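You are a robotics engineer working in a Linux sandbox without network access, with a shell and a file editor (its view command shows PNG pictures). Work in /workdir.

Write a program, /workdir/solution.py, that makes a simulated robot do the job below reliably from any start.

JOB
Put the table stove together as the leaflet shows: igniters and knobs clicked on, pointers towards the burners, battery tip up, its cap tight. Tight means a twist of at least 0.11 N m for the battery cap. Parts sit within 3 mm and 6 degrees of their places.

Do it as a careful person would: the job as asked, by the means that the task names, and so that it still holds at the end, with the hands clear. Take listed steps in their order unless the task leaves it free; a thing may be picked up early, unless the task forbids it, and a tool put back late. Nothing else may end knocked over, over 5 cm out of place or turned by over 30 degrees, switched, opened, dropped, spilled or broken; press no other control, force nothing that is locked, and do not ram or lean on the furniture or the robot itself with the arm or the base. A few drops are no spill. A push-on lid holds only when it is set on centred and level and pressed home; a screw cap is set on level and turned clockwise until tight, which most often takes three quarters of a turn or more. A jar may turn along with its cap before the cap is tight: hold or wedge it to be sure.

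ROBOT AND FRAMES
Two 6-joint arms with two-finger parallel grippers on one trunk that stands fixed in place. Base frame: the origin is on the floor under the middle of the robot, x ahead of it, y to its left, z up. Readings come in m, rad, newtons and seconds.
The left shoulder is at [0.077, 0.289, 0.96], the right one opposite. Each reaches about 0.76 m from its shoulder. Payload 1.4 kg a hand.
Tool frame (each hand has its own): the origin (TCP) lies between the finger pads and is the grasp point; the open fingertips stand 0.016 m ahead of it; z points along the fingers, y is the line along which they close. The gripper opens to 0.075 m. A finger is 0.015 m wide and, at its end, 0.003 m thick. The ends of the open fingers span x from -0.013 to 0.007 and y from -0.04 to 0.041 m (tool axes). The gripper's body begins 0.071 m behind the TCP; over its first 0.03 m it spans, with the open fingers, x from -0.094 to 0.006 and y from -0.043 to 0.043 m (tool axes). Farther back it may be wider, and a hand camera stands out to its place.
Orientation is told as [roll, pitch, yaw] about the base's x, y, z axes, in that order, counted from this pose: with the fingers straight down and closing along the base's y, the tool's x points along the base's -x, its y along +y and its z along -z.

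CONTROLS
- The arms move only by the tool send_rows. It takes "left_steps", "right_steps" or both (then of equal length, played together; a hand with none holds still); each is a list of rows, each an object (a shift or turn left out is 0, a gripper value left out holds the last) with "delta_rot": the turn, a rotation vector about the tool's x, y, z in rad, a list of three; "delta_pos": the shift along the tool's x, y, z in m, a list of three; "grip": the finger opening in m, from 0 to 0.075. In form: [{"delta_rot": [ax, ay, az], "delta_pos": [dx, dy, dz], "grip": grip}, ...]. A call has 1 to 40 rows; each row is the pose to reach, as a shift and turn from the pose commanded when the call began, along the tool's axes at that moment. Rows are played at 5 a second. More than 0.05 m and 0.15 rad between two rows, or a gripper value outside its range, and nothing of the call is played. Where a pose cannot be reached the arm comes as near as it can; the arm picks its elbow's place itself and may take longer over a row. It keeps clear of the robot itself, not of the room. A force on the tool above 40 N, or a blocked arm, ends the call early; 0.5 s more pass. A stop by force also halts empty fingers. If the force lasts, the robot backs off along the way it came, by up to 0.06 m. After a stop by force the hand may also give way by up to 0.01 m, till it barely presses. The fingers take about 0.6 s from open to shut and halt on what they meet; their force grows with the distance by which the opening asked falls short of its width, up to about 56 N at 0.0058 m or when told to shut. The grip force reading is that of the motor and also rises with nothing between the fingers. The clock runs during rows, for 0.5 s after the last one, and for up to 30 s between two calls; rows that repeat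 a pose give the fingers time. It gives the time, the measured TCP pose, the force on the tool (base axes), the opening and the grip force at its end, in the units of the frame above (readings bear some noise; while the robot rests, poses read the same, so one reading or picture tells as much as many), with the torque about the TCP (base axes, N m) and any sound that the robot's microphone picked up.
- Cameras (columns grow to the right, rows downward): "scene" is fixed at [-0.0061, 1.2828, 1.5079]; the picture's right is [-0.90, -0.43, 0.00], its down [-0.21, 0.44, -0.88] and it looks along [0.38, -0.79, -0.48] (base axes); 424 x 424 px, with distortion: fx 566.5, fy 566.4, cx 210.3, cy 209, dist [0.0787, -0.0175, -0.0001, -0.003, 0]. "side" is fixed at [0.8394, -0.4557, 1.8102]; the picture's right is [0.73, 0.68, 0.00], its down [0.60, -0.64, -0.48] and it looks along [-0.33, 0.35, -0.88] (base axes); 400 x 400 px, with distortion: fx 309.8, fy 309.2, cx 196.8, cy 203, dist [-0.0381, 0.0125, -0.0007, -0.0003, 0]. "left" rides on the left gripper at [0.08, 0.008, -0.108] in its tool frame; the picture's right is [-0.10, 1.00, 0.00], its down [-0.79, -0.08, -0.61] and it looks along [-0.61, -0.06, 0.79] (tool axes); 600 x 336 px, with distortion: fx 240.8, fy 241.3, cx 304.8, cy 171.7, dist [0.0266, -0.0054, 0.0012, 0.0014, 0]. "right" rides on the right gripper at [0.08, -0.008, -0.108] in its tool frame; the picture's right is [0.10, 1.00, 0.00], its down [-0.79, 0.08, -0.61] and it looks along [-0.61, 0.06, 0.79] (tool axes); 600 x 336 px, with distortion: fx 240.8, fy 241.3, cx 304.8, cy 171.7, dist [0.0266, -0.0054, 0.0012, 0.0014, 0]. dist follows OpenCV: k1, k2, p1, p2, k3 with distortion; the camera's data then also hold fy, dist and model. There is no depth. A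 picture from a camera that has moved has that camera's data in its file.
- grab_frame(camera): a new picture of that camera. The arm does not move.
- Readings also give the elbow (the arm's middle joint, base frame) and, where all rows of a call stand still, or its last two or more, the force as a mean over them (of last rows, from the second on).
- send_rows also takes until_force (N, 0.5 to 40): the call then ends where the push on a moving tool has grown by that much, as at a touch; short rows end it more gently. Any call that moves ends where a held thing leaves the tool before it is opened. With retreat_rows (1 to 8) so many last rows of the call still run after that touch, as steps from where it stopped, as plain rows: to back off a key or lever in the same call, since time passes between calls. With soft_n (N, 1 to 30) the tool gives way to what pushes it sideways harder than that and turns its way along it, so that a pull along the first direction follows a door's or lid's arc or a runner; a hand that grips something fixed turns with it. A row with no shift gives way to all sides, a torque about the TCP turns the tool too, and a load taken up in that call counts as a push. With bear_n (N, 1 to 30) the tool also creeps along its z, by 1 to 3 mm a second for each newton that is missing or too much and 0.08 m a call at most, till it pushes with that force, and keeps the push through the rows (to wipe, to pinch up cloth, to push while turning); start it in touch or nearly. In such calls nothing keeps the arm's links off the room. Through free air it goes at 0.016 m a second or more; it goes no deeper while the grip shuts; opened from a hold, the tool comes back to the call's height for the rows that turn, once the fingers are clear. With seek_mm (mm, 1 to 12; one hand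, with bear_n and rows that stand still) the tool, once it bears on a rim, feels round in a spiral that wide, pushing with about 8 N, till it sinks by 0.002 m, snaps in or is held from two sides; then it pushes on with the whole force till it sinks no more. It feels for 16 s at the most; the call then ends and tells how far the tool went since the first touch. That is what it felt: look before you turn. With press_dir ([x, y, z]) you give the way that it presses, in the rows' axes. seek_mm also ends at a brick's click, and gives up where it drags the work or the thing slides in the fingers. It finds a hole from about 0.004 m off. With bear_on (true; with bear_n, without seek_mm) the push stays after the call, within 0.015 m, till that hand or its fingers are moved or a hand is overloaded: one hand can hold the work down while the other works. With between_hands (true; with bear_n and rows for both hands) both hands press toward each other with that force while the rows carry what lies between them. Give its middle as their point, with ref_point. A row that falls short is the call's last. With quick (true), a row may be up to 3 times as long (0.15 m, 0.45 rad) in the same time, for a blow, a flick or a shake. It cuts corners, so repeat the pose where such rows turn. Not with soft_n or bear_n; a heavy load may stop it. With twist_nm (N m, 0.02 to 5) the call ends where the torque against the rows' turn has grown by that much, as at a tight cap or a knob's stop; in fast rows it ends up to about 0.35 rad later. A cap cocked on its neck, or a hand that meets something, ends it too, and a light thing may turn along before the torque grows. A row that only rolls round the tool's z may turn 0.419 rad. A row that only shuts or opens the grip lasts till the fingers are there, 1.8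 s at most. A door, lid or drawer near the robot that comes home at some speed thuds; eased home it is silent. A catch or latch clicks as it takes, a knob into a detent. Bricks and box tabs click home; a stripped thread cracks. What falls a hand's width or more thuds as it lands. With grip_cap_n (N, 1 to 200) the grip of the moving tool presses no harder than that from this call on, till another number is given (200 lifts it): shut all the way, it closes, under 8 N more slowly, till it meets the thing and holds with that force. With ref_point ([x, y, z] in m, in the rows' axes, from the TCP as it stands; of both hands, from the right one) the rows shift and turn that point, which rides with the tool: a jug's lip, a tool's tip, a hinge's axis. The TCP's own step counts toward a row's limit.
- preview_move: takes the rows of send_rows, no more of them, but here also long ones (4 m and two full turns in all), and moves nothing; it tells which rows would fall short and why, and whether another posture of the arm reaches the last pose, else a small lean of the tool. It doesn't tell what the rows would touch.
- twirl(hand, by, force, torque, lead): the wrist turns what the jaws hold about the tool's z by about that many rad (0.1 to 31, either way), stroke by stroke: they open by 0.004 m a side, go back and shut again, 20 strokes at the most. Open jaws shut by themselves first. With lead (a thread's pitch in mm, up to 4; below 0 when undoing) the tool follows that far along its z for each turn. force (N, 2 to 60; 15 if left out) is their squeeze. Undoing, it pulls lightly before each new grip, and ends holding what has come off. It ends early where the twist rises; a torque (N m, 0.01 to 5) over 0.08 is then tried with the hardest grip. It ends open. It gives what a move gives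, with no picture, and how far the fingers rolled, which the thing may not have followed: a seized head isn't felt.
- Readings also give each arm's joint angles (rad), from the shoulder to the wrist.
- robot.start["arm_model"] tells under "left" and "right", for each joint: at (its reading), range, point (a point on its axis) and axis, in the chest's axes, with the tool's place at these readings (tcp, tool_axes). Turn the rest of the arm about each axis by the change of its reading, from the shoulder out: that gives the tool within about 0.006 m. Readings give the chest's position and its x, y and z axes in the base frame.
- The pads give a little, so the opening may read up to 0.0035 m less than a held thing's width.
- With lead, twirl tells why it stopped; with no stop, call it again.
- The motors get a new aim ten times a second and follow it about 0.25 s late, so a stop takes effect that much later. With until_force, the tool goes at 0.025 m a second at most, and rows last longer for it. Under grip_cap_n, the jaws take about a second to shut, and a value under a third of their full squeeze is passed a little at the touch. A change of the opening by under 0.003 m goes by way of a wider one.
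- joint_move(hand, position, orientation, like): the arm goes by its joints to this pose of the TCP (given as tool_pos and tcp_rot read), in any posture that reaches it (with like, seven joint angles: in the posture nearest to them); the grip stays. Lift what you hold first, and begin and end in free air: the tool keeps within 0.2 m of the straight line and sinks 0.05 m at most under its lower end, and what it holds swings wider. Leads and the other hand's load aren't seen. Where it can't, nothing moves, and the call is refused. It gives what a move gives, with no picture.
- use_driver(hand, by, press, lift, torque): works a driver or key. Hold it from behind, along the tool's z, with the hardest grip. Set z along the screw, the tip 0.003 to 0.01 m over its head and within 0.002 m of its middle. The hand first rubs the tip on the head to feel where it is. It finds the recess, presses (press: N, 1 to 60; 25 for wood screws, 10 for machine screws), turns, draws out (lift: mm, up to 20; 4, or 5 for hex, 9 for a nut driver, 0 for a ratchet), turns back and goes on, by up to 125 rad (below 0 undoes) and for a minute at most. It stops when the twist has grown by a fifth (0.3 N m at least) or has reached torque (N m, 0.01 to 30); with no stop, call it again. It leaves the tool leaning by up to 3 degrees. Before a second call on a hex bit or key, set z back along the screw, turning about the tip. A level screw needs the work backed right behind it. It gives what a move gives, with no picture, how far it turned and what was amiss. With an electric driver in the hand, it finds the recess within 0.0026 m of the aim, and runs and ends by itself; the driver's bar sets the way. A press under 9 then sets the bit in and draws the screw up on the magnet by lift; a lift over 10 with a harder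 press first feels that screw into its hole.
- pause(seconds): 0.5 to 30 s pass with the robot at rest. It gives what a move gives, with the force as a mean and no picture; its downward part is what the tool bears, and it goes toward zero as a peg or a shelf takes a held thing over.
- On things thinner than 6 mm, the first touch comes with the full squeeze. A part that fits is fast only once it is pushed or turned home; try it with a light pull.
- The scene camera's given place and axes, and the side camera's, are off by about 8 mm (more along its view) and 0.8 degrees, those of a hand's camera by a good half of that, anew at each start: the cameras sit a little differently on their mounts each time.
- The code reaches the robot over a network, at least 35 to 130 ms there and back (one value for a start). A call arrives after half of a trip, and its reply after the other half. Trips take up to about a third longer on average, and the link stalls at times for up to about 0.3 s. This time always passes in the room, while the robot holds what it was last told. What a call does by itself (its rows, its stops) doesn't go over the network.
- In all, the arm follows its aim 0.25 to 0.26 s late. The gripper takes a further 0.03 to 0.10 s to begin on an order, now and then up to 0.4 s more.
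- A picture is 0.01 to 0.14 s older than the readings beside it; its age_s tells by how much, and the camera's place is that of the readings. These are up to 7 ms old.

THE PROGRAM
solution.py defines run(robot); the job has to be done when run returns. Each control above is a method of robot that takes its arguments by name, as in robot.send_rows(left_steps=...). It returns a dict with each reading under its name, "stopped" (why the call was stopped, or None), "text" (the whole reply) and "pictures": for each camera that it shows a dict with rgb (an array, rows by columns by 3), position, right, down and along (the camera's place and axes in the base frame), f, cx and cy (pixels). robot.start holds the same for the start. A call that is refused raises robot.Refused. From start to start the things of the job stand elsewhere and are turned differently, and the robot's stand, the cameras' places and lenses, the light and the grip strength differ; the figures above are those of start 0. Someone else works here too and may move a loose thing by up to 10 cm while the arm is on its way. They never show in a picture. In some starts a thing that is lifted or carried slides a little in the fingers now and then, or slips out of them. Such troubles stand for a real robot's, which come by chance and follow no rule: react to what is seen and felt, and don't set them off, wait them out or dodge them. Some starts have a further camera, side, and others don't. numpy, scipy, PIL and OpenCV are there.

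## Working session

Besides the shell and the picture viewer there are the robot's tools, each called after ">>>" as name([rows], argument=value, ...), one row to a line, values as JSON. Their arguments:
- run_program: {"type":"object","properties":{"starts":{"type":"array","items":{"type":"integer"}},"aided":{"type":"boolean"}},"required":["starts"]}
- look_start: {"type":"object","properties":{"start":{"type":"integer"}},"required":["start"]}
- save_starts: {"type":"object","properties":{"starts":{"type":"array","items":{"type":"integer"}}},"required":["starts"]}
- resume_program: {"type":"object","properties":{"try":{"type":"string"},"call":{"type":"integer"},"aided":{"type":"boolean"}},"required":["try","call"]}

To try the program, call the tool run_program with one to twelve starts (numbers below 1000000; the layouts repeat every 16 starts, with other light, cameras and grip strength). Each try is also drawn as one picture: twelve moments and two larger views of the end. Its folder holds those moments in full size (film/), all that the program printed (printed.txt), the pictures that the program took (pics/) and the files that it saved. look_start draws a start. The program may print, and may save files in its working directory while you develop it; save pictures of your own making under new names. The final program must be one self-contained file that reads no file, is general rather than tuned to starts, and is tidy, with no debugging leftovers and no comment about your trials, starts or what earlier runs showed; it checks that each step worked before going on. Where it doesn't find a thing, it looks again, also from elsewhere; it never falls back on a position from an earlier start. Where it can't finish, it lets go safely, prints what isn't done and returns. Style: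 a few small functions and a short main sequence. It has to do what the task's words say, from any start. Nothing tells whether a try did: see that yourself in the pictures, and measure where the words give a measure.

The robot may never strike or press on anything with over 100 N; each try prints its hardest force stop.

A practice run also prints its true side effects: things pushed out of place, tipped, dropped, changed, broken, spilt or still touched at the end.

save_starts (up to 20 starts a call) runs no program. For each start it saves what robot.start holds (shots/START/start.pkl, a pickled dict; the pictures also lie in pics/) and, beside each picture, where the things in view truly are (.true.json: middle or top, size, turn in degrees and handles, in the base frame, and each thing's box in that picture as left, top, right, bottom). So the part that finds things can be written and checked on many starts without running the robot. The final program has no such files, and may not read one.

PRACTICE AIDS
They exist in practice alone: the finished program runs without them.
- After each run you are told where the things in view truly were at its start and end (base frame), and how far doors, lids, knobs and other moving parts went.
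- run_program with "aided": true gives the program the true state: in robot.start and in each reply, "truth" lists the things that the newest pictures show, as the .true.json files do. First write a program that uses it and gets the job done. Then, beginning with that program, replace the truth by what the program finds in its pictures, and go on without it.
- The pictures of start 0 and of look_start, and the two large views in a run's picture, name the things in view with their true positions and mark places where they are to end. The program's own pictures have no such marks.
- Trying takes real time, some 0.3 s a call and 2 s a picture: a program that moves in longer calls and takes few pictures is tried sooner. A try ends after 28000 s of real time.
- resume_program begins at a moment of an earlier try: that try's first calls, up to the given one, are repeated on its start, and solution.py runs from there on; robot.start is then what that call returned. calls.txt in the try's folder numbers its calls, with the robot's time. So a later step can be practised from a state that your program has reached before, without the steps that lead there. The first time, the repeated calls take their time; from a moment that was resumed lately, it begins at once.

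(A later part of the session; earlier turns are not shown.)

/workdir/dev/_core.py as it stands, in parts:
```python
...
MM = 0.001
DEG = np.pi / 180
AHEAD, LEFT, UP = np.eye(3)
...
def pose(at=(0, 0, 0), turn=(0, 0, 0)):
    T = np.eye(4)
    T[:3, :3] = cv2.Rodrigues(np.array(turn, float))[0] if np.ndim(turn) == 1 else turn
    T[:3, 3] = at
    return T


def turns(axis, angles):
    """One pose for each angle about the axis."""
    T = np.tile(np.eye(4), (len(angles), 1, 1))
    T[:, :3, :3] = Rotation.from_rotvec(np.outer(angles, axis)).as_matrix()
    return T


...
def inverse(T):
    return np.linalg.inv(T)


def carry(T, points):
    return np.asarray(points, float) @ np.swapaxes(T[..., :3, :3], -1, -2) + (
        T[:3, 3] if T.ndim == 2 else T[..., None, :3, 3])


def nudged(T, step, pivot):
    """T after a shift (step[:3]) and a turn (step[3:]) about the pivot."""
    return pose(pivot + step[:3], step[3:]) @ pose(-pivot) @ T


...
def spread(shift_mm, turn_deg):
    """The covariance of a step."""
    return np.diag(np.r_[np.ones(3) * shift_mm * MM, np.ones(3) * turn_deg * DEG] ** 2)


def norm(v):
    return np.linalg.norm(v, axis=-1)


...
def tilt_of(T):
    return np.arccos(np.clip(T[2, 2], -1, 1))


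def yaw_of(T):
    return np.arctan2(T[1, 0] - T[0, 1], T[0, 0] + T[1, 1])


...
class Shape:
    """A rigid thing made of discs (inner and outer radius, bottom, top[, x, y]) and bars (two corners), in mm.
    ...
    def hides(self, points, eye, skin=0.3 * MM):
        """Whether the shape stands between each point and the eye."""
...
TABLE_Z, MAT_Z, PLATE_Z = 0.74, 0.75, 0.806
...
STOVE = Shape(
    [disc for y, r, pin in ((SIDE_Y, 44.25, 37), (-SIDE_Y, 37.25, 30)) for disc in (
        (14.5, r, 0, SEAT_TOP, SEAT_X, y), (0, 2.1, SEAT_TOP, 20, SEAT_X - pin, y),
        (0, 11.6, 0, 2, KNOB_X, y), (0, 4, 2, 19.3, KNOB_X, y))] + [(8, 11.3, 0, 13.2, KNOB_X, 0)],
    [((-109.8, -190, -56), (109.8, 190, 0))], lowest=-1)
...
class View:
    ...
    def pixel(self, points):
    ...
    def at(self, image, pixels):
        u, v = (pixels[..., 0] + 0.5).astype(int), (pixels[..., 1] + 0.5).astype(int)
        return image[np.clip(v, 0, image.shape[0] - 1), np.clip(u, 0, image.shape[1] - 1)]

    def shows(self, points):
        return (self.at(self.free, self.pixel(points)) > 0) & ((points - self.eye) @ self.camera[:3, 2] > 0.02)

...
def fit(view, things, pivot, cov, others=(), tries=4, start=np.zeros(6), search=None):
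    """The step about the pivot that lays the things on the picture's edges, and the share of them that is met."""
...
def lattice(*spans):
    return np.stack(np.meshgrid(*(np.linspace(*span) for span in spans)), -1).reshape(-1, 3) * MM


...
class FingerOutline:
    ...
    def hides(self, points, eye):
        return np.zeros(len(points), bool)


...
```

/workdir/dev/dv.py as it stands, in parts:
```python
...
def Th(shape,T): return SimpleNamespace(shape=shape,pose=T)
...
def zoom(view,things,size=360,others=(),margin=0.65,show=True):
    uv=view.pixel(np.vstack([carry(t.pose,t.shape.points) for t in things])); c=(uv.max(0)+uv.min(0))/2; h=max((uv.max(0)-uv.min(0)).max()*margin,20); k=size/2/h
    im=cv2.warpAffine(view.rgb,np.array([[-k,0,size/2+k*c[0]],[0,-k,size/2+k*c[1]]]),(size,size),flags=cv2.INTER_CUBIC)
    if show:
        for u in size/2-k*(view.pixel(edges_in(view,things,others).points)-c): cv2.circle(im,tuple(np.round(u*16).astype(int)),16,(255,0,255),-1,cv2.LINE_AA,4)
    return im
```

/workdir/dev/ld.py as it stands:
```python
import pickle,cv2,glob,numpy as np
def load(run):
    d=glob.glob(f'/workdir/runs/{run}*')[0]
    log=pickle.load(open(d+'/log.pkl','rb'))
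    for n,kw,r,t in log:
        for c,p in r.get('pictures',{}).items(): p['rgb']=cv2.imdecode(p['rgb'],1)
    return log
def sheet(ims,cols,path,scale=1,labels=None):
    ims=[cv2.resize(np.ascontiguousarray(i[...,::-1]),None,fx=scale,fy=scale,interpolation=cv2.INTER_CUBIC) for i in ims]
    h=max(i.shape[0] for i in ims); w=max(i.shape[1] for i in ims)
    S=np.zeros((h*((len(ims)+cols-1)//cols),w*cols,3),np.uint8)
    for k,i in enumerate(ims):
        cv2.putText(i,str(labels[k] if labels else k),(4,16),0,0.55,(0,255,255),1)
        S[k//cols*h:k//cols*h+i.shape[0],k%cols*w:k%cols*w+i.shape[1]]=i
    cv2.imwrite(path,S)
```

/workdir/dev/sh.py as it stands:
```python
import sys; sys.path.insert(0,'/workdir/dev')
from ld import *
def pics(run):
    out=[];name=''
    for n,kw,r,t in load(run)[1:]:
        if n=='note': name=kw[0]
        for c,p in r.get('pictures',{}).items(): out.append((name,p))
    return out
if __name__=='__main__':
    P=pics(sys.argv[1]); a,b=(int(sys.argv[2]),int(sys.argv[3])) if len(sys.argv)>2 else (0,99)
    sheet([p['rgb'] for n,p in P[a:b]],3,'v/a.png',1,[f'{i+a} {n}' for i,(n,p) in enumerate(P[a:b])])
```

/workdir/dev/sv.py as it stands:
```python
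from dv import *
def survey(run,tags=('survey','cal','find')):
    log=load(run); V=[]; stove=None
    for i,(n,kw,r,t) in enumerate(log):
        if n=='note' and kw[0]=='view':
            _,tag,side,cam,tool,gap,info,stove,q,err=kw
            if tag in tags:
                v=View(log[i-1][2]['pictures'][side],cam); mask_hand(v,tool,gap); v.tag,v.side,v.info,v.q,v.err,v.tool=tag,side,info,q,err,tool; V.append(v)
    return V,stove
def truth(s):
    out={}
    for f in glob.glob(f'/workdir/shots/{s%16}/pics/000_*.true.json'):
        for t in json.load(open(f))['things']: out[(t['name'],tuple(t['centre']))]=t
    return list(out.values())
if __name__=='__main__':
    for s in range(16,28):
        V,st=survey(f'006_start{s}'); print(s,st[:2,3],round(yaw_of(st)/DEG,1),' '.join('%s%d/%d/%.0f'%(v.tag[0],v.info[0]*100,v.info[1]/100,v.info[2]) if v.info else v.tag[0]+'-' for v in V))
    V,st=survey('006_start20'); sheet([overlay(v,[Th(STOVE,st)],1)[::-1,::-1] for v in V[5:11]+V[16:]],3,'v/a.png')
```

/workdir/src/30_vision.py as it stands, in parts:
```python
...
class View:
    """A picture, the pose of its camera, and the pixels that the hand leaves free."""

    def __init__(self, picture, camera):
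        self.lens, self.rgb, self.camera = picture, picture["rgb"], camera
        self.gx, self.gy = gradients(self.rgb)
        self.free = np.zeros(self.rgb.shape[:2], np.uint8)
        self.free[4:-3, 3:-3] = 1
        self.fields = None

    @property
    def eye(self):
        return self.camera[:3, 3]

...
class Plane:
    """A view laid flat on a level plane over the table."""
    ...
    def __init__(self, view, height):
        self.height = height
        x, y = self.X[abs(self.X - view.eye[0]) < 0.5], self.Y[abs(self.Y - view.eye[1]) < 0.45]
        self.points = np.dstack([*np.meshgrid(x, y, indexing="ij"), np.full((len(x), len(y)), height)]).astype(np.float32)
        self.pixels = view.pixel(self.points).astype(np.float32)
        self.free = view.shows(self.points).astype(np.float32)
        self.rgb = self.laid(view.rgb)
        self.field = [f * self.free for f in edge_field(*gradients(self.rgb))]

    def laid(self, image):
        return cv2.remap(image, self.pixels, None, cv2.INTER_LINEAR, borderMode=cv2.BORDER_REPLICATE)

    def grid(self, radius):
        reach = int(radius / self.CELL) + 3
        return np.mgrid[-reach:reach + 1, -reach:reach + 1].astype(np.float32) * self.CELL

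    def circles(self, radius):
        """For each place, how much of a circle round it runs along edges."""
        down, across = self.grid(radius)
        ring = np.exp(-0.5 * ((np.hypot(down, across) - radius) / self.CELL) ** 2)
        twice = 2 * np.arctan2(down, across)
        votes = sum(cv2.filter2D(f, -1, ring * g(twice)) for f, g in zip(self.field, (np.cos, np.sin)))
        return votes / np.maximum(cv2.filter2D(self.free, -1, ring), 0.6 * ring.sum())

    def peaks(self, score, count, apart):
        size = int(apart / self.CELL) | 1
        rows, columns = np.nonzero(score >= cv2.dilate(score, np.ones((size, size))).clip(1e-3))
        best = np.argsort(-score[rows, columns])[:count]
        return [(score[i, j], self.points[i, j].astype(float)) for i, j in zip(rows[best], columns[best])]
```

View /workdir/v/a.png

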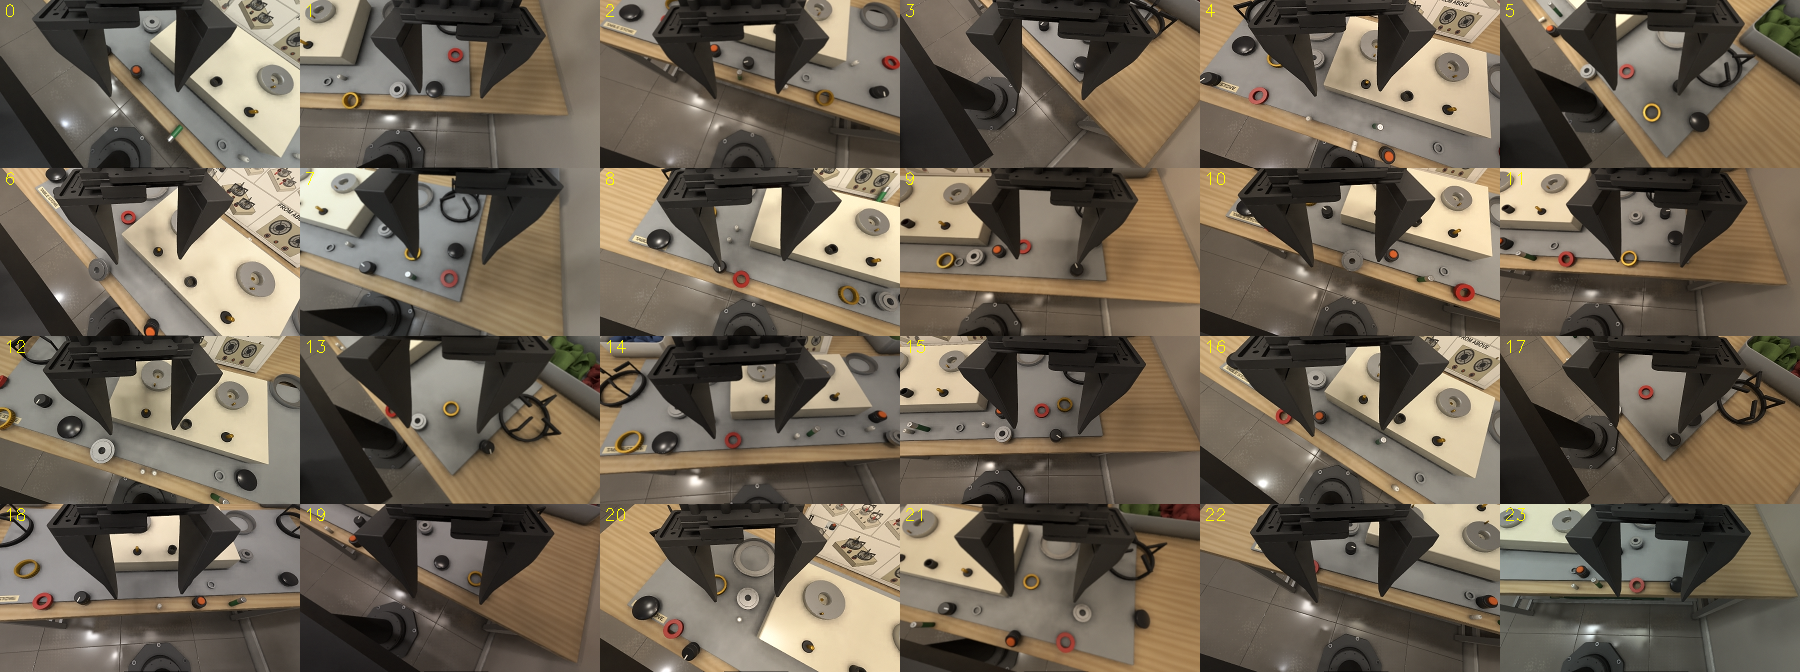

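```bash
cd /workdir; cat > dev/col.py <<'E'
from sv import *
def pan(r,ri,rq,rp,ra):
    bars=[]
    for R in turns(UP,np.arange(4)*np.pi/2)[:,:3,:3]: bars+=[(R@[rq,-2.6,4],R@[rp,2.6,55]),(R@[ra,-2.8,47],R@[rq+1,2.8,55])]
    return Shape([(ri,r,0,10)],bars,True)
SH={'large spill ring':(Shape([(65,66,0,12.7),(45,65.5,0,0.6)]),[(55,.6)]),'small spill ring':(Shape([(57,58,0,12.7),(38,57.5,0,0.6)]),[(48,.6)]),
'large burner base':(Shape([(8,29,10,18.6),(8,22.2,18,22),(8,14,0,10.5)]),[(15,22),(4,22)]),'small burner base':(Shape([(8,22,10,18.6),(8,15.2,18,22),(8,14,0,10.5)]),[(12,22)]),
'large flame ring':(Shape([(23.8,29,0,11.6)]),[(26.4,11.6)]),'small flame ring':(Shape([(17.05,22,0,11.6)]),[(19.5,11.6)]),
'large burner cap':(Shape([(0,30,5,10.5),(0,22,0,9.5),(0,18,6,13.5)],dark=True),[(20,13.5)]),'small burner cap':(Shape([(0,23,5,10.5),(0,15,0,9.5),(0,14,6,13.5)],dark=True),[(15,13.5)]),
'large pan support':(pan(73.5,67.2,67.8,73,25.3),[(70.3,10)]),'small pan support':(pan(65.5,59.3,59.3,65,18.6),[(62.4,10)]),
'knob collar':(Shape([(12.15,22,0,8.5)]),[(17,8.5)]),'control knob':(Shape([(0,17,0,19.5),(0,15,10,22)],dark=True),[(10,22)]),
'igniter':(Shape([(0,6,0,20.2),(0,4.4,19,22.4)]),[(6,12)]),'battery':(Shape([(0,7,0,35),(0,7,35,50)]),[(7,18),(7,43)])}
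def world_truth(s,st):
    tr=truth(s); b=[t for t in tr if t['name']=='table stove body'][0]
    Tb=pose([*b['centre'][:2],PLATE_Z],UP*(b['yaw']+90)*DEG)@pose([0.009,0,0]); M=st@inverse(Tb); out=[]
    for t in tr:
        if t is not b: out.append({**t,'p':carry(M,t['centre']),'yw':t['yaw']*DEG+yaw_of(M)})
    return out
def mat_white(V,st):
    P=carry(st,np.vstack([lattice((-150,-120,5),(-200,200,30),(-56,-56,1)),lattice((-110,110,20),(-230,230,2),(-56,-56,1))])); out=[]
    for v in V:
        ok=v.shows(P)&~STOVE.hides(carry(inverse(st),P),carry(inverse(st),v.eye))
        if ok.sum()>30: out.append(np.median(v.at(v.rgb,v.pixel(P[ok])),0))
    return np.array(out)
if __name__=='__main__':
    C={}; OBS=[]
    for s in range(16,28):
        V,st=survey(f'006_start{s}'); tr=world_truth(s,st); stove=Th(STOVE,st)
        for side in ('left','right'):
            W=[v for v in V if v.side==side]; w=mat_white(W,st); wm=np.median(w,0)
            if s<19: print(s,side,wm,w.std(0))
            for vi,v in enumerate(V):
                if v.side!=side or not v.info and v.tag!='survey': continue
                P=carry(st,lattice((-100,-20,5),(-170,170,10),(0,0,1))); ok=v.shows(P)
                if ok.sum()>10: C.setdefault('plate',[]).append(np.median(v.at(v.rgb,v.pixel(P[ok])),0)/wm)
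                P=lattice((300,600,5),(-640,640,2),(740,740,1)); ok=v.shows(P)
                if ok.sum()>2: C.setdefault('wood',[]).append(np.median(v.at(v.rgb,v.pixel(P[ok])),0)/wm)
                for t in tr:
                    sh,paint=SH[t['name']]
                    if t['tilt']>3 or norm(t['p']-v.eye)>0.42 or not v.shows(t['p'][None])[0]: continue
                    T=pose(t['p']-UP*sh.top/2,UP*t['yw']); f=fit(v,[Th(sh,T)],t['p'],spread([4,4,2],[1,1,2]),[stove],tries=3)
                    if f.support<0.45 or f.length<30: continue
                    T=nudged(T,f.step,t['p']); OBS.append((s,vi,t['name'],T,f.support,f.step))
                    for k,(r,z) in enumerate(paint):
                        P=turns(UP,np.arange(16)*np.pi/8)[:,:3,0]*r*MM+UP*z*MM; ok=v.shows(carry(T,P))&(~sh.hides(P,carry(inverse(T),v.eye))|(r==4))
                        if ok.sum()>3: C.setdefault(t['name'][-10:]+str(k),[]).append(np.median(v.at(v.rgb,v.pixel(carry(T,P[ok]))),0)/wm)
    pickle.dump(OBS,open('dev/obs.pkl','wb'))
    for k,c in C.items():
        c=np.array(c); m=c.mean(1); f=np.c_[m,(c[:,0]-c[:,1])/m,(c[:,1]-c[:,2])/m]; print('%-12s'%k,len(c),*np.percentile(f,[2,50,98],axis=0).T)
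    for n in SH:
        o=[x for x in OBS if x[2]==n]; print(n,np.percentile([x[4] for x in o],[10,50,90]),np.mean([x[5][:3] for x in o],0)*1e3,np.std([x[5][:3] for x in o],0)*1e3)
E
time python dev/col.py
```

```text
16 left [117. 119. 116.] [5.58 5.65 5.81]
16 right [137. 137. 133.] [8.83 8.62 8.37]
17 left [120.5 114.  106.5] [6.01 5.83 5.55]
17 right [147. 141. 133.] [9.64 9.52 9.03]
18 left [129.25 121.75 113.5 ] [5.48 5.32 5.01]
18 right [134.  128.5 119.5] [11.24 10.44 10.07]
plate        192 [nan nan nan] [nan nan nan] [nan nan nan]
wood         92 [nan nan nan] [nan nan nan] [nan nan nan]
urner base0  54 [0.78 1.18 1.51] [-0.02  0.01  0.03] [-0.04 -0.    0.04]
urner base1  25 [0.29 0.4  0.46] [-0.03 -0.01  0.03] [-0.04 -0.01  0.02]
flame ring0  38 [0.55 0.98 1.51] [0.04 0.29 0.38] [0.5  0.65 0.75]
spill ring0  58 [nan nan nan] [nan nan nan] [nan nan nan]
nob collar0  33 [0.49 0.76 1.04] [0.66 1.03 1.41] [0.02 0.06 0.09]
igniter0     8 [0.64 0.77 0.97] [0.   0.01 0.14] [0.01 0.05 0.17]
an support0  17 [nan nan nan] [nan nan nan] [nan nan nan]
burner cap0  37 [0.2  0.3  0.44] [-0.01  0.03  0.06] [-0.04 -0.01  0.05]
battery0     17 [0.26 0.44 0.86] [-0.5  -0.11  0.15] [0.03 0.34 0.68]
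battery1     17 [0.47 0.7  1.68] [-0.08  0.03  0.16] [-0.02  0.1   0.38]
ntrol knob0  23 [nan nan nan] [nan nan nan] [nan nan nan]
large spill ring [0.57 0.73 0.77] [17.75  1.36 -0.93] [8.45 2.69 2.19]
small spill ring [0.6  0.69 0.75] [16.4  -1.59 -0.48] [10.2   2.38  3.19]
large burner base [0.6  0.68 0.75] [14.4   2.01 -1.73] [10.74  2.31  1.78]
small burner base [0.58 0.64 0.69] [16.22 -2.66 -0.87] [2.29 3.37 1.71]
large flame ring [0.81 0.89 0.92] [13.39  1.79 -0.17] [9.59 1.66 1.84]
small flame ring [0.72 0.84 0.88] [15.49 -1.34 -0.59] [2.73 1.72 0.9 ]
large burner cap [0.94 0.97 0.98] [14.64  1.74  1.29] [3.63 1.86 1.6 ]
small burner cap [0.8  0.92 0.95] [15.7 -2.2  1.4] [2.69 3.15 1.56]
large pan support [0.5  0.52 0.61] [11.65  2.22  0.91] [10.86  2.51  2.13]
small pan support [0.46 0.48 0.51] [12.07 -0.92  0.75] [12.32  1.74  1.7 ]
knob collar [0.78 0.87 0.92] [15.96 -0.3   1.2 ] [3.25 2.92 0.96]
control knob [0.8  0.85 0.94] [11.98  1.9  -1.78] [11.45  3.12  1.31]
igniter [0.5  0.57 0.63] [12.52 -0.06  0.56] [9.77 1.28 1.07]
battery [0.48 0.72 0.81] [12.59  1.02 -1.03] [4.21 4.59 1.5 ]
numpy/_core/fromnumeric.py:3860: RuntimeWarning: Mean of empty slice.
  return _methods._mean(a, axis=axis, dtype=dtype,
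numpy/_core/_methods.py:144: RuntimeWarning: invalid value encountered in scalar divide
  ret = ret.dtype.type(ret / rcount)

real	0m13.199s
user	0m12.778s
sys	0m0.388s
```

```bash
cd /workdir; sed -i 's/@pose(\[0.009,0,0\])/@pose([-0.009,0,0])/; s/if s<19: print.*/if not len(w): continue/' dev/col.py; python dev/col.py 2>/dev/null
```

```text
plate        184 [1.25 1.53 1.83] [0.01 0.04 0.06] [0.07 0.1  0.12]
wood         90 [0.63 0.98 1.36] [0.   0.17 0.22] [0.   0.24 0.29]
igniter0     35 [0.67 0.86 1.04] [-0.02  0.02  0.17] [-0.01  0.03  0.2 ]
urner base0  67 [0.72 1.15 1.5 ] [-0.02  0.01  0.03] [-0.03  0.    0.04]
urner base1  33 [0.3  0.4  0.49] [-0.03 -0.    0.03] [-0.04 -0.01  0.02]
flame ring0  42 [0.62 0.96 1.53] [0.04 0.31 0.38] [0.41 0.68 0.79]
spill ring0  52 [0.62 0.85 1.1 ] [0.01 0.03 0.06] [0.   0.04 0.06]
nob collar0  39 [0.49 0.76 1.06] [0.63 1.01 1.4 ] [0.01 0.06 0.1 ]
an support0  23 [0.19 0.27 0.39] [-0.01  0.04  0.11] [-0.01  0.03  0.16]
burner cap0  43 [0.2  0.3  0.44] [-0.01  0.03  0.08] [-0.06 -0.01  0.04]
battery0     48 [0.25 0.44 0.76] [-0.55 -0.22  0.08] [0.05 0.35 0.65]
battery1     47 [0.57 0.74 1.32] [-0.01  0.06  0.16] [-0.01  0.06  0.21]
ntrol knob0  26 [0.33 0.54 1.12] [0.   0.02 0.04] [-0.03  0.    0.06]
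large spill ring [0.68 0.73 0.77] [ 3.84  0.95 -2.33] [1.66 2.78 1.15]
small spill ring [0.63 0.72 0.75] [ 2.89 -2.31 -1.98] [2.44 3.29 1.88]
large burner base [0.62 0.68 0.75] [ 0.7   1.74 -1.55] [1.83 2.32 1.92]
small burner base [0.58 0.63 0.69] [-0.94 -1.89 -0.75] [2.02 2.42 1.69]
large flame ring [0.82 0.9  0.92] [-0.34  1.94 -0.32] [2.81 1.79 1.74]
small flame ring [0.76 0.84 0.88] [-1.69 -1.49 -0.69] [2.73 1.83 0.78]
large burner cap [0.95 0.97 0.98] [-2.84  1.72  1.29] [3.35 2.04 1.78]
small burner cap [0.8  0.92 0.95] [-1.87 -2.85  0.82] [2.5  4.28 1.33]
large pan support [0.46 0.51 0.58] [-0.67  1.68  1.51] [3.56 1.78 1.99]
small pan support [0.46 0.48 0.51] [-0.61 -4.36  0.74] [2.01 6.28 1.89]
knob collar [0.79 0.87 0.92] [-1.51 -0.63  0.86] [3.03 3.85 1.02]
control knob [0.8  0.87 0.94] [-0.95  2.34 -2.06] [2.71 2.04 1.14]
igniter [0.48 0.56 0.64] [-0.62 -0.05 -0.39] [1.46 1.73 0.51]
battery [0.6  0.77 0.86] [-1.01 -0.58 -1.26] [1.91 1.86 0.89]
```

```bash
cd /workdir; cat > dev/t.py <<'E'
from col import *
ims=[];lab=[]
for s in range(16,28):
    V,st=survey(f'006_start{s}'); tr=world_truth(s,st); t=[t for t in tr if t['name']=='igniter'][0]
    W=sorted([v for v in V if v.shows(t['p'][None])[0] and not STOVE.hides(carry(inverse(st),t['p'][None]),carry(inverse(st),v.eye))[0]],key=lambda v:norm(v.eye-t['p']))
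    for v in W[:1]+W[2:3]+W[4:5]:
        c=v.pixel(t['p']); k=4; ims.append(cv2.warpAffine(v.rgb,np.array([[-k,0,90+k*c[0]],[0,-k,90+k*c[1]]]),(180,180),flags=cv2.INTER_CUBIC)); lab.append('%d %.2f'%(s-16,norm(v.eye-t['p'])))
sheet(ims,9,'v/a.png',1,lab)
E
python dev/t.py
```

```text
(no output)
```

View /workdir/v/a.png

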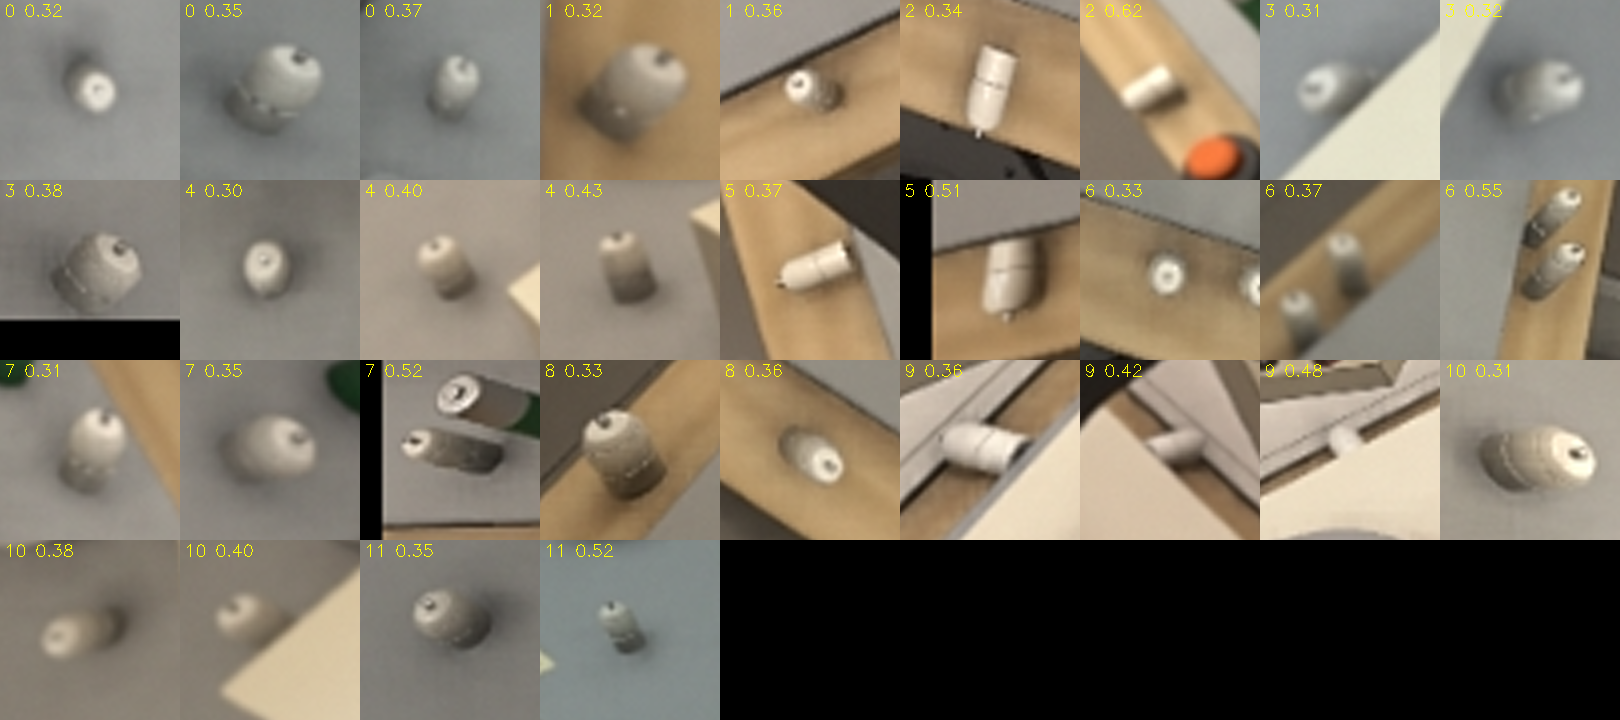

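```bash
cd /workdir; cat > dev/t.py <<'E'
from col import *
from sh import pics
OBS=pickle.load(open('dev/obs.pkl','rb')); ims=[]; VV={}
def view(s,i):
    if s not in VV: VV[s]=survey(f'006_start{s}')[0]
    return VV[s][i]
for name,k in (('large pan support',2),('small pan support',2),('control knob',2),('battery',2)):
    o=sorted([x for x in OBS if x[2]==name],key=lambda x:norm(view(x[0],x[1]).eye-x[3][:3,3]))
    for x in o[:k]: ims.append(zoom(view(x[0],x[1]),[Th(SH[name][0],x[3])],400,show=True,margin=0.6))
for r,i,u,v in [(31,8,158,32),(15,6,45,293),(15,7,57,210),(31,7,487,72)]:
    p=pics('004_start%d'%r)[i][1]; k=4; ims.append(cv2.warpAffine(p['rgb'],np.array([[-k,0,200+k*u],[0,-k,200+k*v]],float),(400,400),flags=cv2.INTER_CUBIC))
sheet(ims,4,'v/a.png')
E
python dev/t.py
```

```text
(no output)
```

View /workdir/v/a.png

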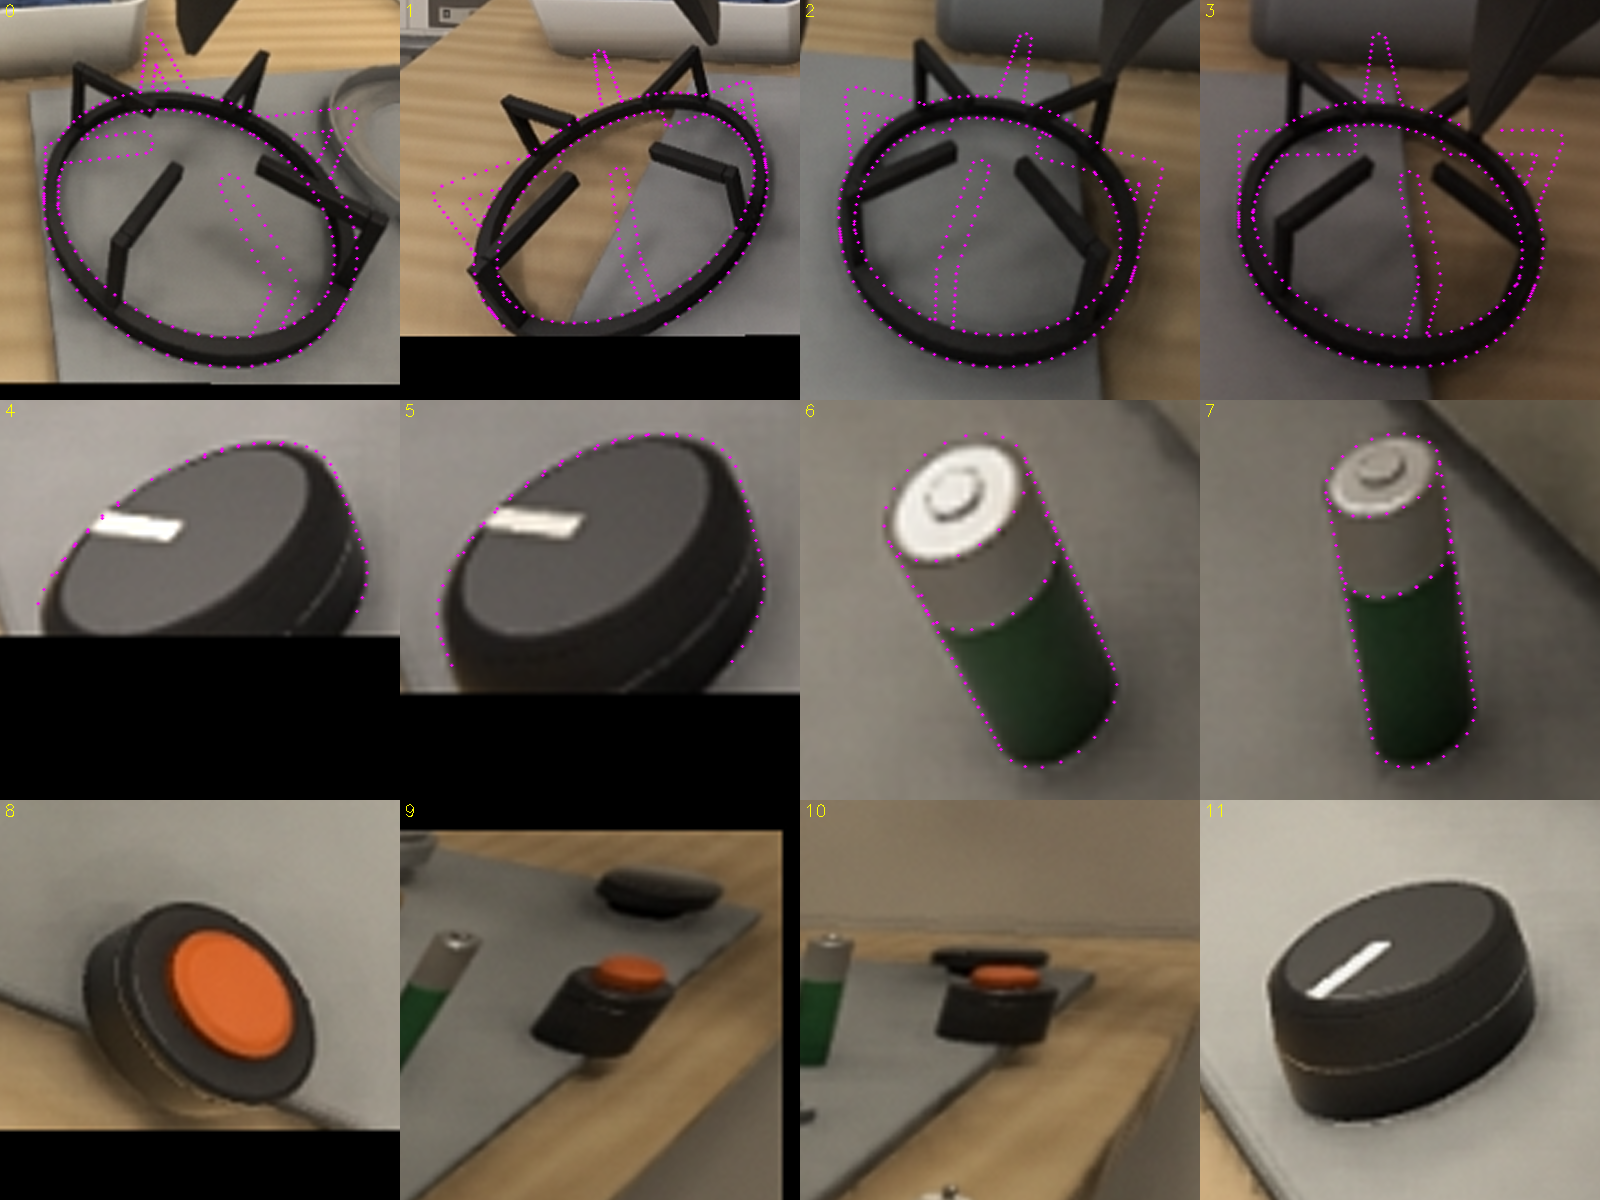

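```bash
cd /workdir; cat > src/25_things.py <<'E'
# ---------------------------------------------------------------- the stove and its parts (in mm)

# The stove's frame: the middle of its top plate, x from the knobs to the burners, the large burner at +y.
TABLE_Z, MAT_Z, PLATE_Z = 0.74, 0.75, 0.806
SEAT_X, KNOB_X, SIDE_Y, SEAT_TOP = 31.4, -77.3, 95.9, 11.4
STOVE = Shape(
    [disc for y, r, pin in ((SIDE_Y, 44.25, 37), (-SIDE_Y, 37.25, 30)) for disc in (
        (14.5, r, 0, SEAT_TOP, SEAT_X, y), (0, 2.1, SEAT_TOP, 20, SEAT_X - pin, y),
        (0, 11.6, 0, 2, KNOB_X, y), (0, 4, 2, 19.3, KNOB_X, y))] + [(8, 11.3, 0, 13.2, KNOB_X, 0)],
    [((-109.8, -190, -56), (109.8, 190, 0))], lowest=-1)


class Kind:
    """A sort of part.

    paint: rings (colour, inner and outer radius, height) by which it is known; the first one is searched for.
    seats: where parts of this sort belong on the stove; sink: how far they go down from the first touch.
    width and tip: what the fingers span, and how high over the part's foot their tips stay.
    offsets: where the fingers hold it, from its axis; folds: in how many turns it looks the same (0: in all).
    """

    def __init__(self, name, shape, paint, seats, sink, width, tip, offsets=((0, 0),), folds=0, yaw=0, press=0):
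        self.name, self.shape, self.paint, self.folds, self.press = name, shape, paint, folds, press
        self.seats = [pose(np.array(seat) * MM, UP * yaw * DEG) for seat in seats]
        self.sink, self.width, self.tip, self.offsets = sink * MM, width * MM, tip * MM, np.array(offsets) * MM
        self.slender = shape.top > 3 * shape.radius


def spill_ring(size, r, y):
    return Kind(size + " spill ring", Shape([(r + 36, r + 37, 0, 12.7), (r + 16, r + 36.5, 0, 0.6)]),
                [("grey", r + 18, r + 33, 0.6)], [(SEAT_X, y, 0)], SEAT_TOP, 1.5, 3, [(0, r + 36.3), (0, -r - 36.3)])


def burner_base(size, r, y):
    return Kind(size + " burner base", Shape([(8, r, 10, 18.6), (8, r - 6.8, 18, 22), (8, 14, 0, 10.5)]),
                [("grey", 10, r - 8, 22), ("dark", 1, 5, 22)], [(SEAT_X, y, SEAT_TOP - 10)], 10, 2 * r, 11)


def flame_ring(size, r, y):
    return Kind(size + " flame ring", Shape([(r - 5.1, r, 0, 11.6)]),
                [("brass", r - 4.5, r - 0.5, 11.6)], [(SEAT_X, y, 20)], 3.4, 2 * r, 2)


def burner_cap(size, r, y):
    return Kind(size + " burner cap", Shape([(0, r + 1, 5, 10.5), (0, r - 7, 0, 9.5), (0, r * 0.62, 6, 13.5)], dark=True),
                [("dark", 0, r - 1, 13.5)], [(SEAT_X, y, 26.6)], 5, 2 * r + 2, 3.5)


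def pan_support(size, r, y):
    ring, tip = r * 8 / 7 + 40.35, r - 3.5
    bars = [bar for R in turns(UP, np.arange(4) * np.pi / 2)[:, :3, :3] for bar in (
        (R @ [ring - 5.9, -2.6, 4], R @ [ring - 0.5, 2.6, 55]), (R @ [tip, -2.8, 47], R @ [ring - 5, 2.8, 55]))]
    return Kind(size + " pan support", Shape([(ring - 6.25, ring, 0, 10)], bars, dark=True),
                [("dark", ring - 5.5, ring - 1, 10)], [(SEAT_X, y, 0)], 12.7, 5.6, 44,
                [(tip + 15, 0), (-tip - 15, 0), (8 - ring, 0)], folds=4, yaw=45)


def for_both_burners(make):
    return make("large", 29, SIDE_Y), make("small", 22, -SIDE_Y)


IGNITER = Kind("igniter", Shape([(0, 6, 0, 20.2), (0, 4.4, 19, 22.4)]), [("white", 2, 4, 22.4)],
               [(SEAT_X - 37, SIDE_Y, SEAT_TOP), (SEAT_X - 30, -SIDE_Y, SEAT_TOP)], 8.6, 12, 6, press=20)
COLLAR = Kind("knob collar", Shape([(12.15, 22, 0, 8.5)]), [("red", 13.5, 20.5, 8.5)],
              [(KNOB_X, SIDE_Y, 0), (KNOB_X, -SIDE_Y, 0)], 2, 44, 1.5)
KNOB = Kind("knob", Shape([(0, 17, 0, 19.5), (0, 15, 10, 22)], dark=True), [("dark", 0, 14, 22), ("dark", 17, 17, 12)],
            [(KNOB_X, SIDE_Y, 8.5), (KNOB_X, -SIDE_Y, 8.5)], 10, 34, 5, folds=1, press=20)
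BATTERY = Kind("battery", Shape([(0, 7, 0, 35), (0, 7, 35, 49)]), [("green", 7, 7, 20), ("green", 7, 7, 30), ("grey", 7, 7, 42)],
               [(KNOB_X, 0, -30)], 43, 14, 32)
BATTERY_CAP = Kind("battery cap", Shape([(0, 15, 0, 17), (0, 10, 16, 21)]), [("orange", 0, 8, 21), ("dark", 11.5, 14, 17)],
                   [(KNOB_X, 0, 6)], 7, 30, 4)
LEAFLET = (*for_both_burners(spill_ring), IGNITER, *for_both_burners(burner_base), *for_both_burners(flame_ring),
           *for_both_burners(burner_cap), *for_both_burners(pan_support), COLLAR, KNOB, BATTERY, BATTERY_CAP)


E
cat > src/35_finding.py <<'E'
# ---------------------------------------------------------------- finding parts

def ramp(x, zero, one):
    return np.clip((x - zero) / (one - zero), 0, 1)


def mat_colour(view, stove):
    """The colour of the grey mat, as the plate's cream shows it."""
    points = carry(stove.pose, lattice((-100, 100, 12), (-180, 180, 20), (0, 0, 1)))
    return np.percentile(view.at(view.rgb, view.pixel(points[view.shows(points)])), 65, axis=0) / [1.62, 1.56, 1.41]


def colours_of(view):
    """How much each pixel is of each colour."""
    if view.colours is None:
        r, g, b = np.moveaxis(view.rgb / view.grey.astype(np.float32), -1, 0)
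        light = (r + g + b) / 3
        red, yellow = (r - g) / (light + 0.05), (g - b) / (light + 0.05)
        plain = ramp(np.hypot(red, yellow), 0.26, 0.14)
        spot = b / (cv2.morphologyEx(b, cv2.MORPH_OPEN, cv2.getStructuringElement(cv2.MORPH_ELLIPSE, (29, 29))) + 0.05)
        view.colours = {
            "dark": ramp(light, 0.75, 0.45) * ramp(np.hypot(red, yellow), 0.45, 0.25),
            "grey": ramp(light, 0.35, 0.55) * plain,
            "white": ramp(spot, 1.05, 1.35) * ramp(b, 0.7, 1.0) * plain,
            "red": ramp(red, 0.3, 0.55) * ramp(yellow, 0.28, 0.15),
            "orange": ramp(red, 0.45, 0.65) * ramp(yellow, 0.15, 0.28),
            "brass": ramp(yellow, 0.33, 0.48) * ramp(red, 0.6, 0.45) * ramp(red, -0.05, 0.05),
            "green": ramp(yellow - red, 0.1, 0.3) * ramp(red, 0.08, -0.04)}
    return view.colours


class Part:
    """A loose part, its pose, and the doubt about that as the covariance of a step about its middle."""

    def __init__(self, kind, T, cov):
        self.kind, self.shape, self.pose, self.cov = kind, kind.shape, T, cov

    @property
    def middle(self):
        return carry(self.pose, UP * self.shape.top / 2)

    @property
    def lying(self):
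        return tilt_of(self.pose) > 50 * DEG

    def shown(self, view, others):
        """The share of the part that the view shows."""
        points = carry(self.pose, self.shape.points[::5])
        return visible(view, points, others).mean()

    def painted(self, view, T, others):
        """How well the colours agree with the part at this pose."""
        shares, ring = [], turns(UP, np.arange(24) * np.pi / 12)[:, :3, 0]
        for colour, inner, outer, z in self.kind.paint:
            if colour == "white" and self.lying:
                inner, outer, z = 6, 6, 11
            points = carry(T, (ring * np.resize(np.linspace(inner, outer, 5), 24)[:, None] + UP * z) * MM)
            points = points[visible(view, points, [SimpleNamespace(shape=self.shape, pose=T), *others])]
            if len(points):
                shares.append(view.at(colours_of(view)[colour], view.pixel(points)).mean())
        return np.mean(shares) if shares else 0.0

    def match(self, view, others, slack, tries=2):
        """Fits the part to a view whose own place is in doubt by `slack`; the score tells how well that went."""
        found = fit(view, [self], self.middle, self.cov + slack, others, tries)
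        found.score = found.support * ramp(self.painted(view, nudged(self.pose, found.step, self.middle), others), 0.05, 0.6)
        return found

    def take_in(self, found, slack):
        prior = self.cov + slack
        gain = self.cov @ np.linalg.inv(prior)
        self.pose = nudged(self.pose, gain @ found.step, self.middle)
        self.cov = self.cov - gain @ (prior - found.cov) @ gain.T


def visible(view, points, things):
    shown = view.shows(points)
    for thing in things:
        back = inverse(thing.pose)
        shown &= ~thing.shape.hides(carry(back, points), carry(back, view.eye))
    return shown


def likely_places(plane, view, kind):
    """Where the plane looks like this kind of part, best first."""
    colour, inner, outer, z = kind.paint[0]
    inner, outer = (0, 5) if kind.slender else (inner, outer)
    if colour == "grey":
        score = sum(plane.circles(r) for r in (kind.shape.discs[0, 1], kind.shape.discs[1, 0])) / 2
    else:
        share = plane.laid(colours_of(view)[colour])
        score = plane.mean(share, inner * MM, outer * MM) - plane.mean(share, (outer + 10) * MM, (outer + 16) * MM)
        if not kind.slender:
            score = np.minimum(score, 0.2 + plane.circles(kind.shape.discs[0, 1]).clip(0) * 2)
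    places = [place for value, place in plane.peaks(score * plane.free, 3 + len(kind.seats) ** 2, 0.016) if value > 0.22]
    height = (TABLE_Z + MAT_Z) / 2 + z * MM
    return [view.eye + (place - view.eye) * (height - view.eye[2]) / (place[2] - view.eye[2]) for place in places]


def guesses_at(place, kind, view):
    """The ways in which a part of this kind may stand or lie with its paint at the place."""
    ray, z = (place - view.eye) / (place - view.eye)[2], kind.paint[0][3] * MM
    cov = spread([2.5, 2.5, 1], [8, 8, 10 if kind.folds == 4 else 1])
    cov[:3, :3] += np.outer(ray, ray) * (5 * MM) ** 2
    for yaw in (0, 30, 60) if kind.folds == 4 else (0,):
        yield Part(kind, pose(place - UP * z, UP * yaw * DEG), cov)
    if kind.slender:
        place = place + ray * (kind.shape.radius - z)
        cov = cov + spread(0, [0, 0, 12])
        for turn in turns(UP, np.arange(12) * np.pi / 6):
            yield Part(kind, pose(place) @ turn @ pose(turn=LEFT * np.pi / 2) @ pose(-UP * 0.42 * kind.shape.top), cov)


def sightings(view, kinds, stove, others=()):
    """The parts that the view seems to show off the stove's burners and knobs."""
    plane, still, parts = Plane(view, MAT_Z + 0.01), spread(0.3, 0.1), []
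    for kind in kinds:
        for place in likely_places(plane, view, kind):
            if STOVE.hides(*(carry(inverse(stove.pose), p) for p in (place[None], view.eye)))[0]:
                continue
            tried = [(part.match(view, [stove, *others], still, 0 if part.lying else 2), part) for part in guesses_at(place, kind, view)]
            for lying in {part.lying for _, part in tried}:
                found, part = max((entry for entry in tried if entry[1].lying == lying), key=lambda entry: entry[0].score)
                if found.score > 0.3:
                    part.take_in(found, still)
                    part.score = found.score
                    parts.append(part)
    return parts


def confirmed(part, views, stove):
    """Weighs the part against all views that should show it, and lets them improve its pose."""
    slack, scores = spread(2.5, 0.7), []
    part.cov = part.cov + slack
    for view in sorted(views, key=lambda view: norm(view.eye - part.middle)):
        if len(scores) < 5 and norm(view.eye - part.middle) < 0.5 and part.shown(view, [stove]) > 0.6:
            found = part.match(view, [stove], slack)
            scores.append(found.score)
            if found.score > 0.4:
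                part.take_in(found, slack)
    part.score = sum(scores) / (len(scores) + 0.5)
    return part


def overlap(a, b):
    return norm(a.middle - b.middle) < max(a.shape.radius, b.shape.radius, 0.012)


def best_parts(parts, views, stove):
    """Of all sightings, the most convincing ones that fit side by side, no more of a kind than the stove takes."""
    distinct = []
    for part in sorted(parts, key=lambda part: -part.score):
        if not any(other.kind is part.kind and overlap(part, other) and part.pose[:3, 2] @ other.pose[:3, 2] > 0.8 for other in distinct):
            distinct.append(part)
    chosen = []
    for part in sorted((confirmed(part, views, stove) for part in distinct), key=lambda part: -part.score):
        if (part.score > 0.25 and sum(other.kind is part.kind for other in chosen) < len(part.kind.seats)
                and not any(overlap(part, other) for other in chosen)):
            chosen.append(part)
    return chosen


E
python - <<'E'
import re
p='/workdir/src/30_vision.py'; s=open(p).read()
s=s.replace('''    """A picture, the pose of its camera, and the pixels that the hand leaves free."""

    def __init__(self, picture, camera):
        self.lens, self.rgb, self.camera = picture, picture["rgb"], camera
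''','''    """A picture, the pose of its camera, the colour of grey in it, and the pixels that the hand leaves free."""

    def __init__(self, picture, camera, grey=None):
        self.lens, self.rgb, self.camera, self.grey = picture, picture["rgb"], camera, grey
''').replace("self.fields = None\n","self.fields = self.colours = None\n")
s=s.replace("abs(self.X - view.eye[0]) < 0.5], self.Y[abs(self.Y - view.eye[1]) < 0.45]","abs(self.X - view.eye[0]) < 0.42], self.Y[abs(self.Y - view.eye[1]) < 0.38]")
s=s.replace('''    def peaks(self''','''    def mean(self, image, inner, outer):
        """For each place, the image's mean over a ring round it."""
        radius = np.hypot(*self.grid(outer))
        ring = ((radius >= inner) & (radius <= outer)).astype(np.float32)
        return cv2.filter2D(image * self.free, -1, ring) / np.maximum(cv2.filter2D(self.free, -1, ring), 0.6 * ring.sum())

    def peaks(self''')
s=s.replace("plane.peaks(score * plane.free","plane.peaks(score")
open(p,'w').write(s)
p='/workdir/src/35_finding.py'; s=open(p).read()
s=s.replace("plane.peaks(score * plane.free,","plane.peaks(score,")
open(p,'w').write(s)
E
cat > dev/det.py <<'E'
from col import *
def names(n): return {'control knob':'knob'}.get(n,n)
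def report(s,parts,st):
    tr=world_truth(s,st); out=[]
    for t in tr:
        c=[p for p in parts if p.kind.name==names(t['name'])]
        if not c: out.append('MISS '+t['name']); continue
        p=min(c,key=lambda p:norm(p.middle-t['p'])); d=norm(p.middle-t['p'])*1e3; dt=tilt_of(p.pose)/DEG-t['tilt']
        if d>11 or abs(dt)>12: out.append('BAD %s %.0fmm tilt %.0f/%.0f sc %.2f'%(t['name'],d,tilt_of(p.pose)/DEG,t['tilt'],p.score))
    w=sorted(parts,key=lambda p:p.score)[:3]
    print(s,len(parts),'; '.join(out),'| low:',[(p.kind.name,round(float(p.score),2)) for p in w])
if __name__=='__main__':
  for s in map(int,sys.argv[1:]):
    t0=time.time(); V,st=survey(f'006_start{s}'); stove=Th(STOVE,st)
    for side in ('left','right'):
        W=[v for v in V if v.side==side]; g=mat_colour([v for v in W if v.tag=='cal'][0],stove)
        for v in W: v.grey=g
    V=[v for v in V if v.tag!='find']
    S=sum([sightings(v,LEAFLET,stove) for v in V],[]); t1=time.time(); parts=best_parts(S,V,stove); report(s,parts,st); print('   ',len(S),round(t1-t0),round(time.time()-t1))
    pickle.dump([(p.kind.name,p.pose,p.cov,p.score) for p in parts],open(f'dev/det{s}.pkl','wb'))
E
python dev/det.py 16 18 20 & python dev/det.py 17 19 21; wait
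```

```text
17 18 BAD large burner base 10mm tilt 15/29 sc 0.26 | low: [('large burner base', 0.26), ('igniter', 0.36), ('igniter', 0.5)]
    332 47 9
19 17 BAD small burner base 9mm tilt 20/0 sc 0.43; BAD control knob 455mm tilt 17/0 sc 0.43 | low: [('knob', 0.43), ('small burner base', 0.43), ('igniter', 0.45)]
    367 43 12
21 17 BAD knob collar 550mm tilt 21/0 sc 0.75; BAD small burner base 381mm tilt 32/0 sc 0.50; BAD igniter 381mm tilt 2/90 sc 0.46; BAD control knob 13mm tilt 1/0 sc 0.75 | low: [('igniter', 0.44), ('igniter', 0.46), ('small burner base', 0.5)]
    356 47 11
16 18 BAD small spill ring 13mm tilt 0/0 sc 0.60; BAD knob collar 14mm tilt 3/0 sc 0.53; BAD igniter 5mm tilt 17/0 sc 0.41 | low: [('igniter', 0.41), ('igniter', 0.45), ('battery cap', 0.47)]
    376 49 11
18 18 BAD small burner base 9mm tilt 29/1 sc 0.40; BAD igniter 79mm tilt 4/90 sc 0.49 | low: [('small burner base', 0.4), ('igniter', 0.49), ('igniter', 0.5)]
    388 42 13
20 17 BAD small burner cap 510mm tilt 37/0 sc 0.42; MISS small pan support; BAD battery 10mm tilt 18/45 sc 0.41; BAD igniter 42mm tilt 1/0 sc 0.50 | low: [('battery', 0.41), ('small burner cap', 0.42), ('igniter', 0.47)]
    411 44 12
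```

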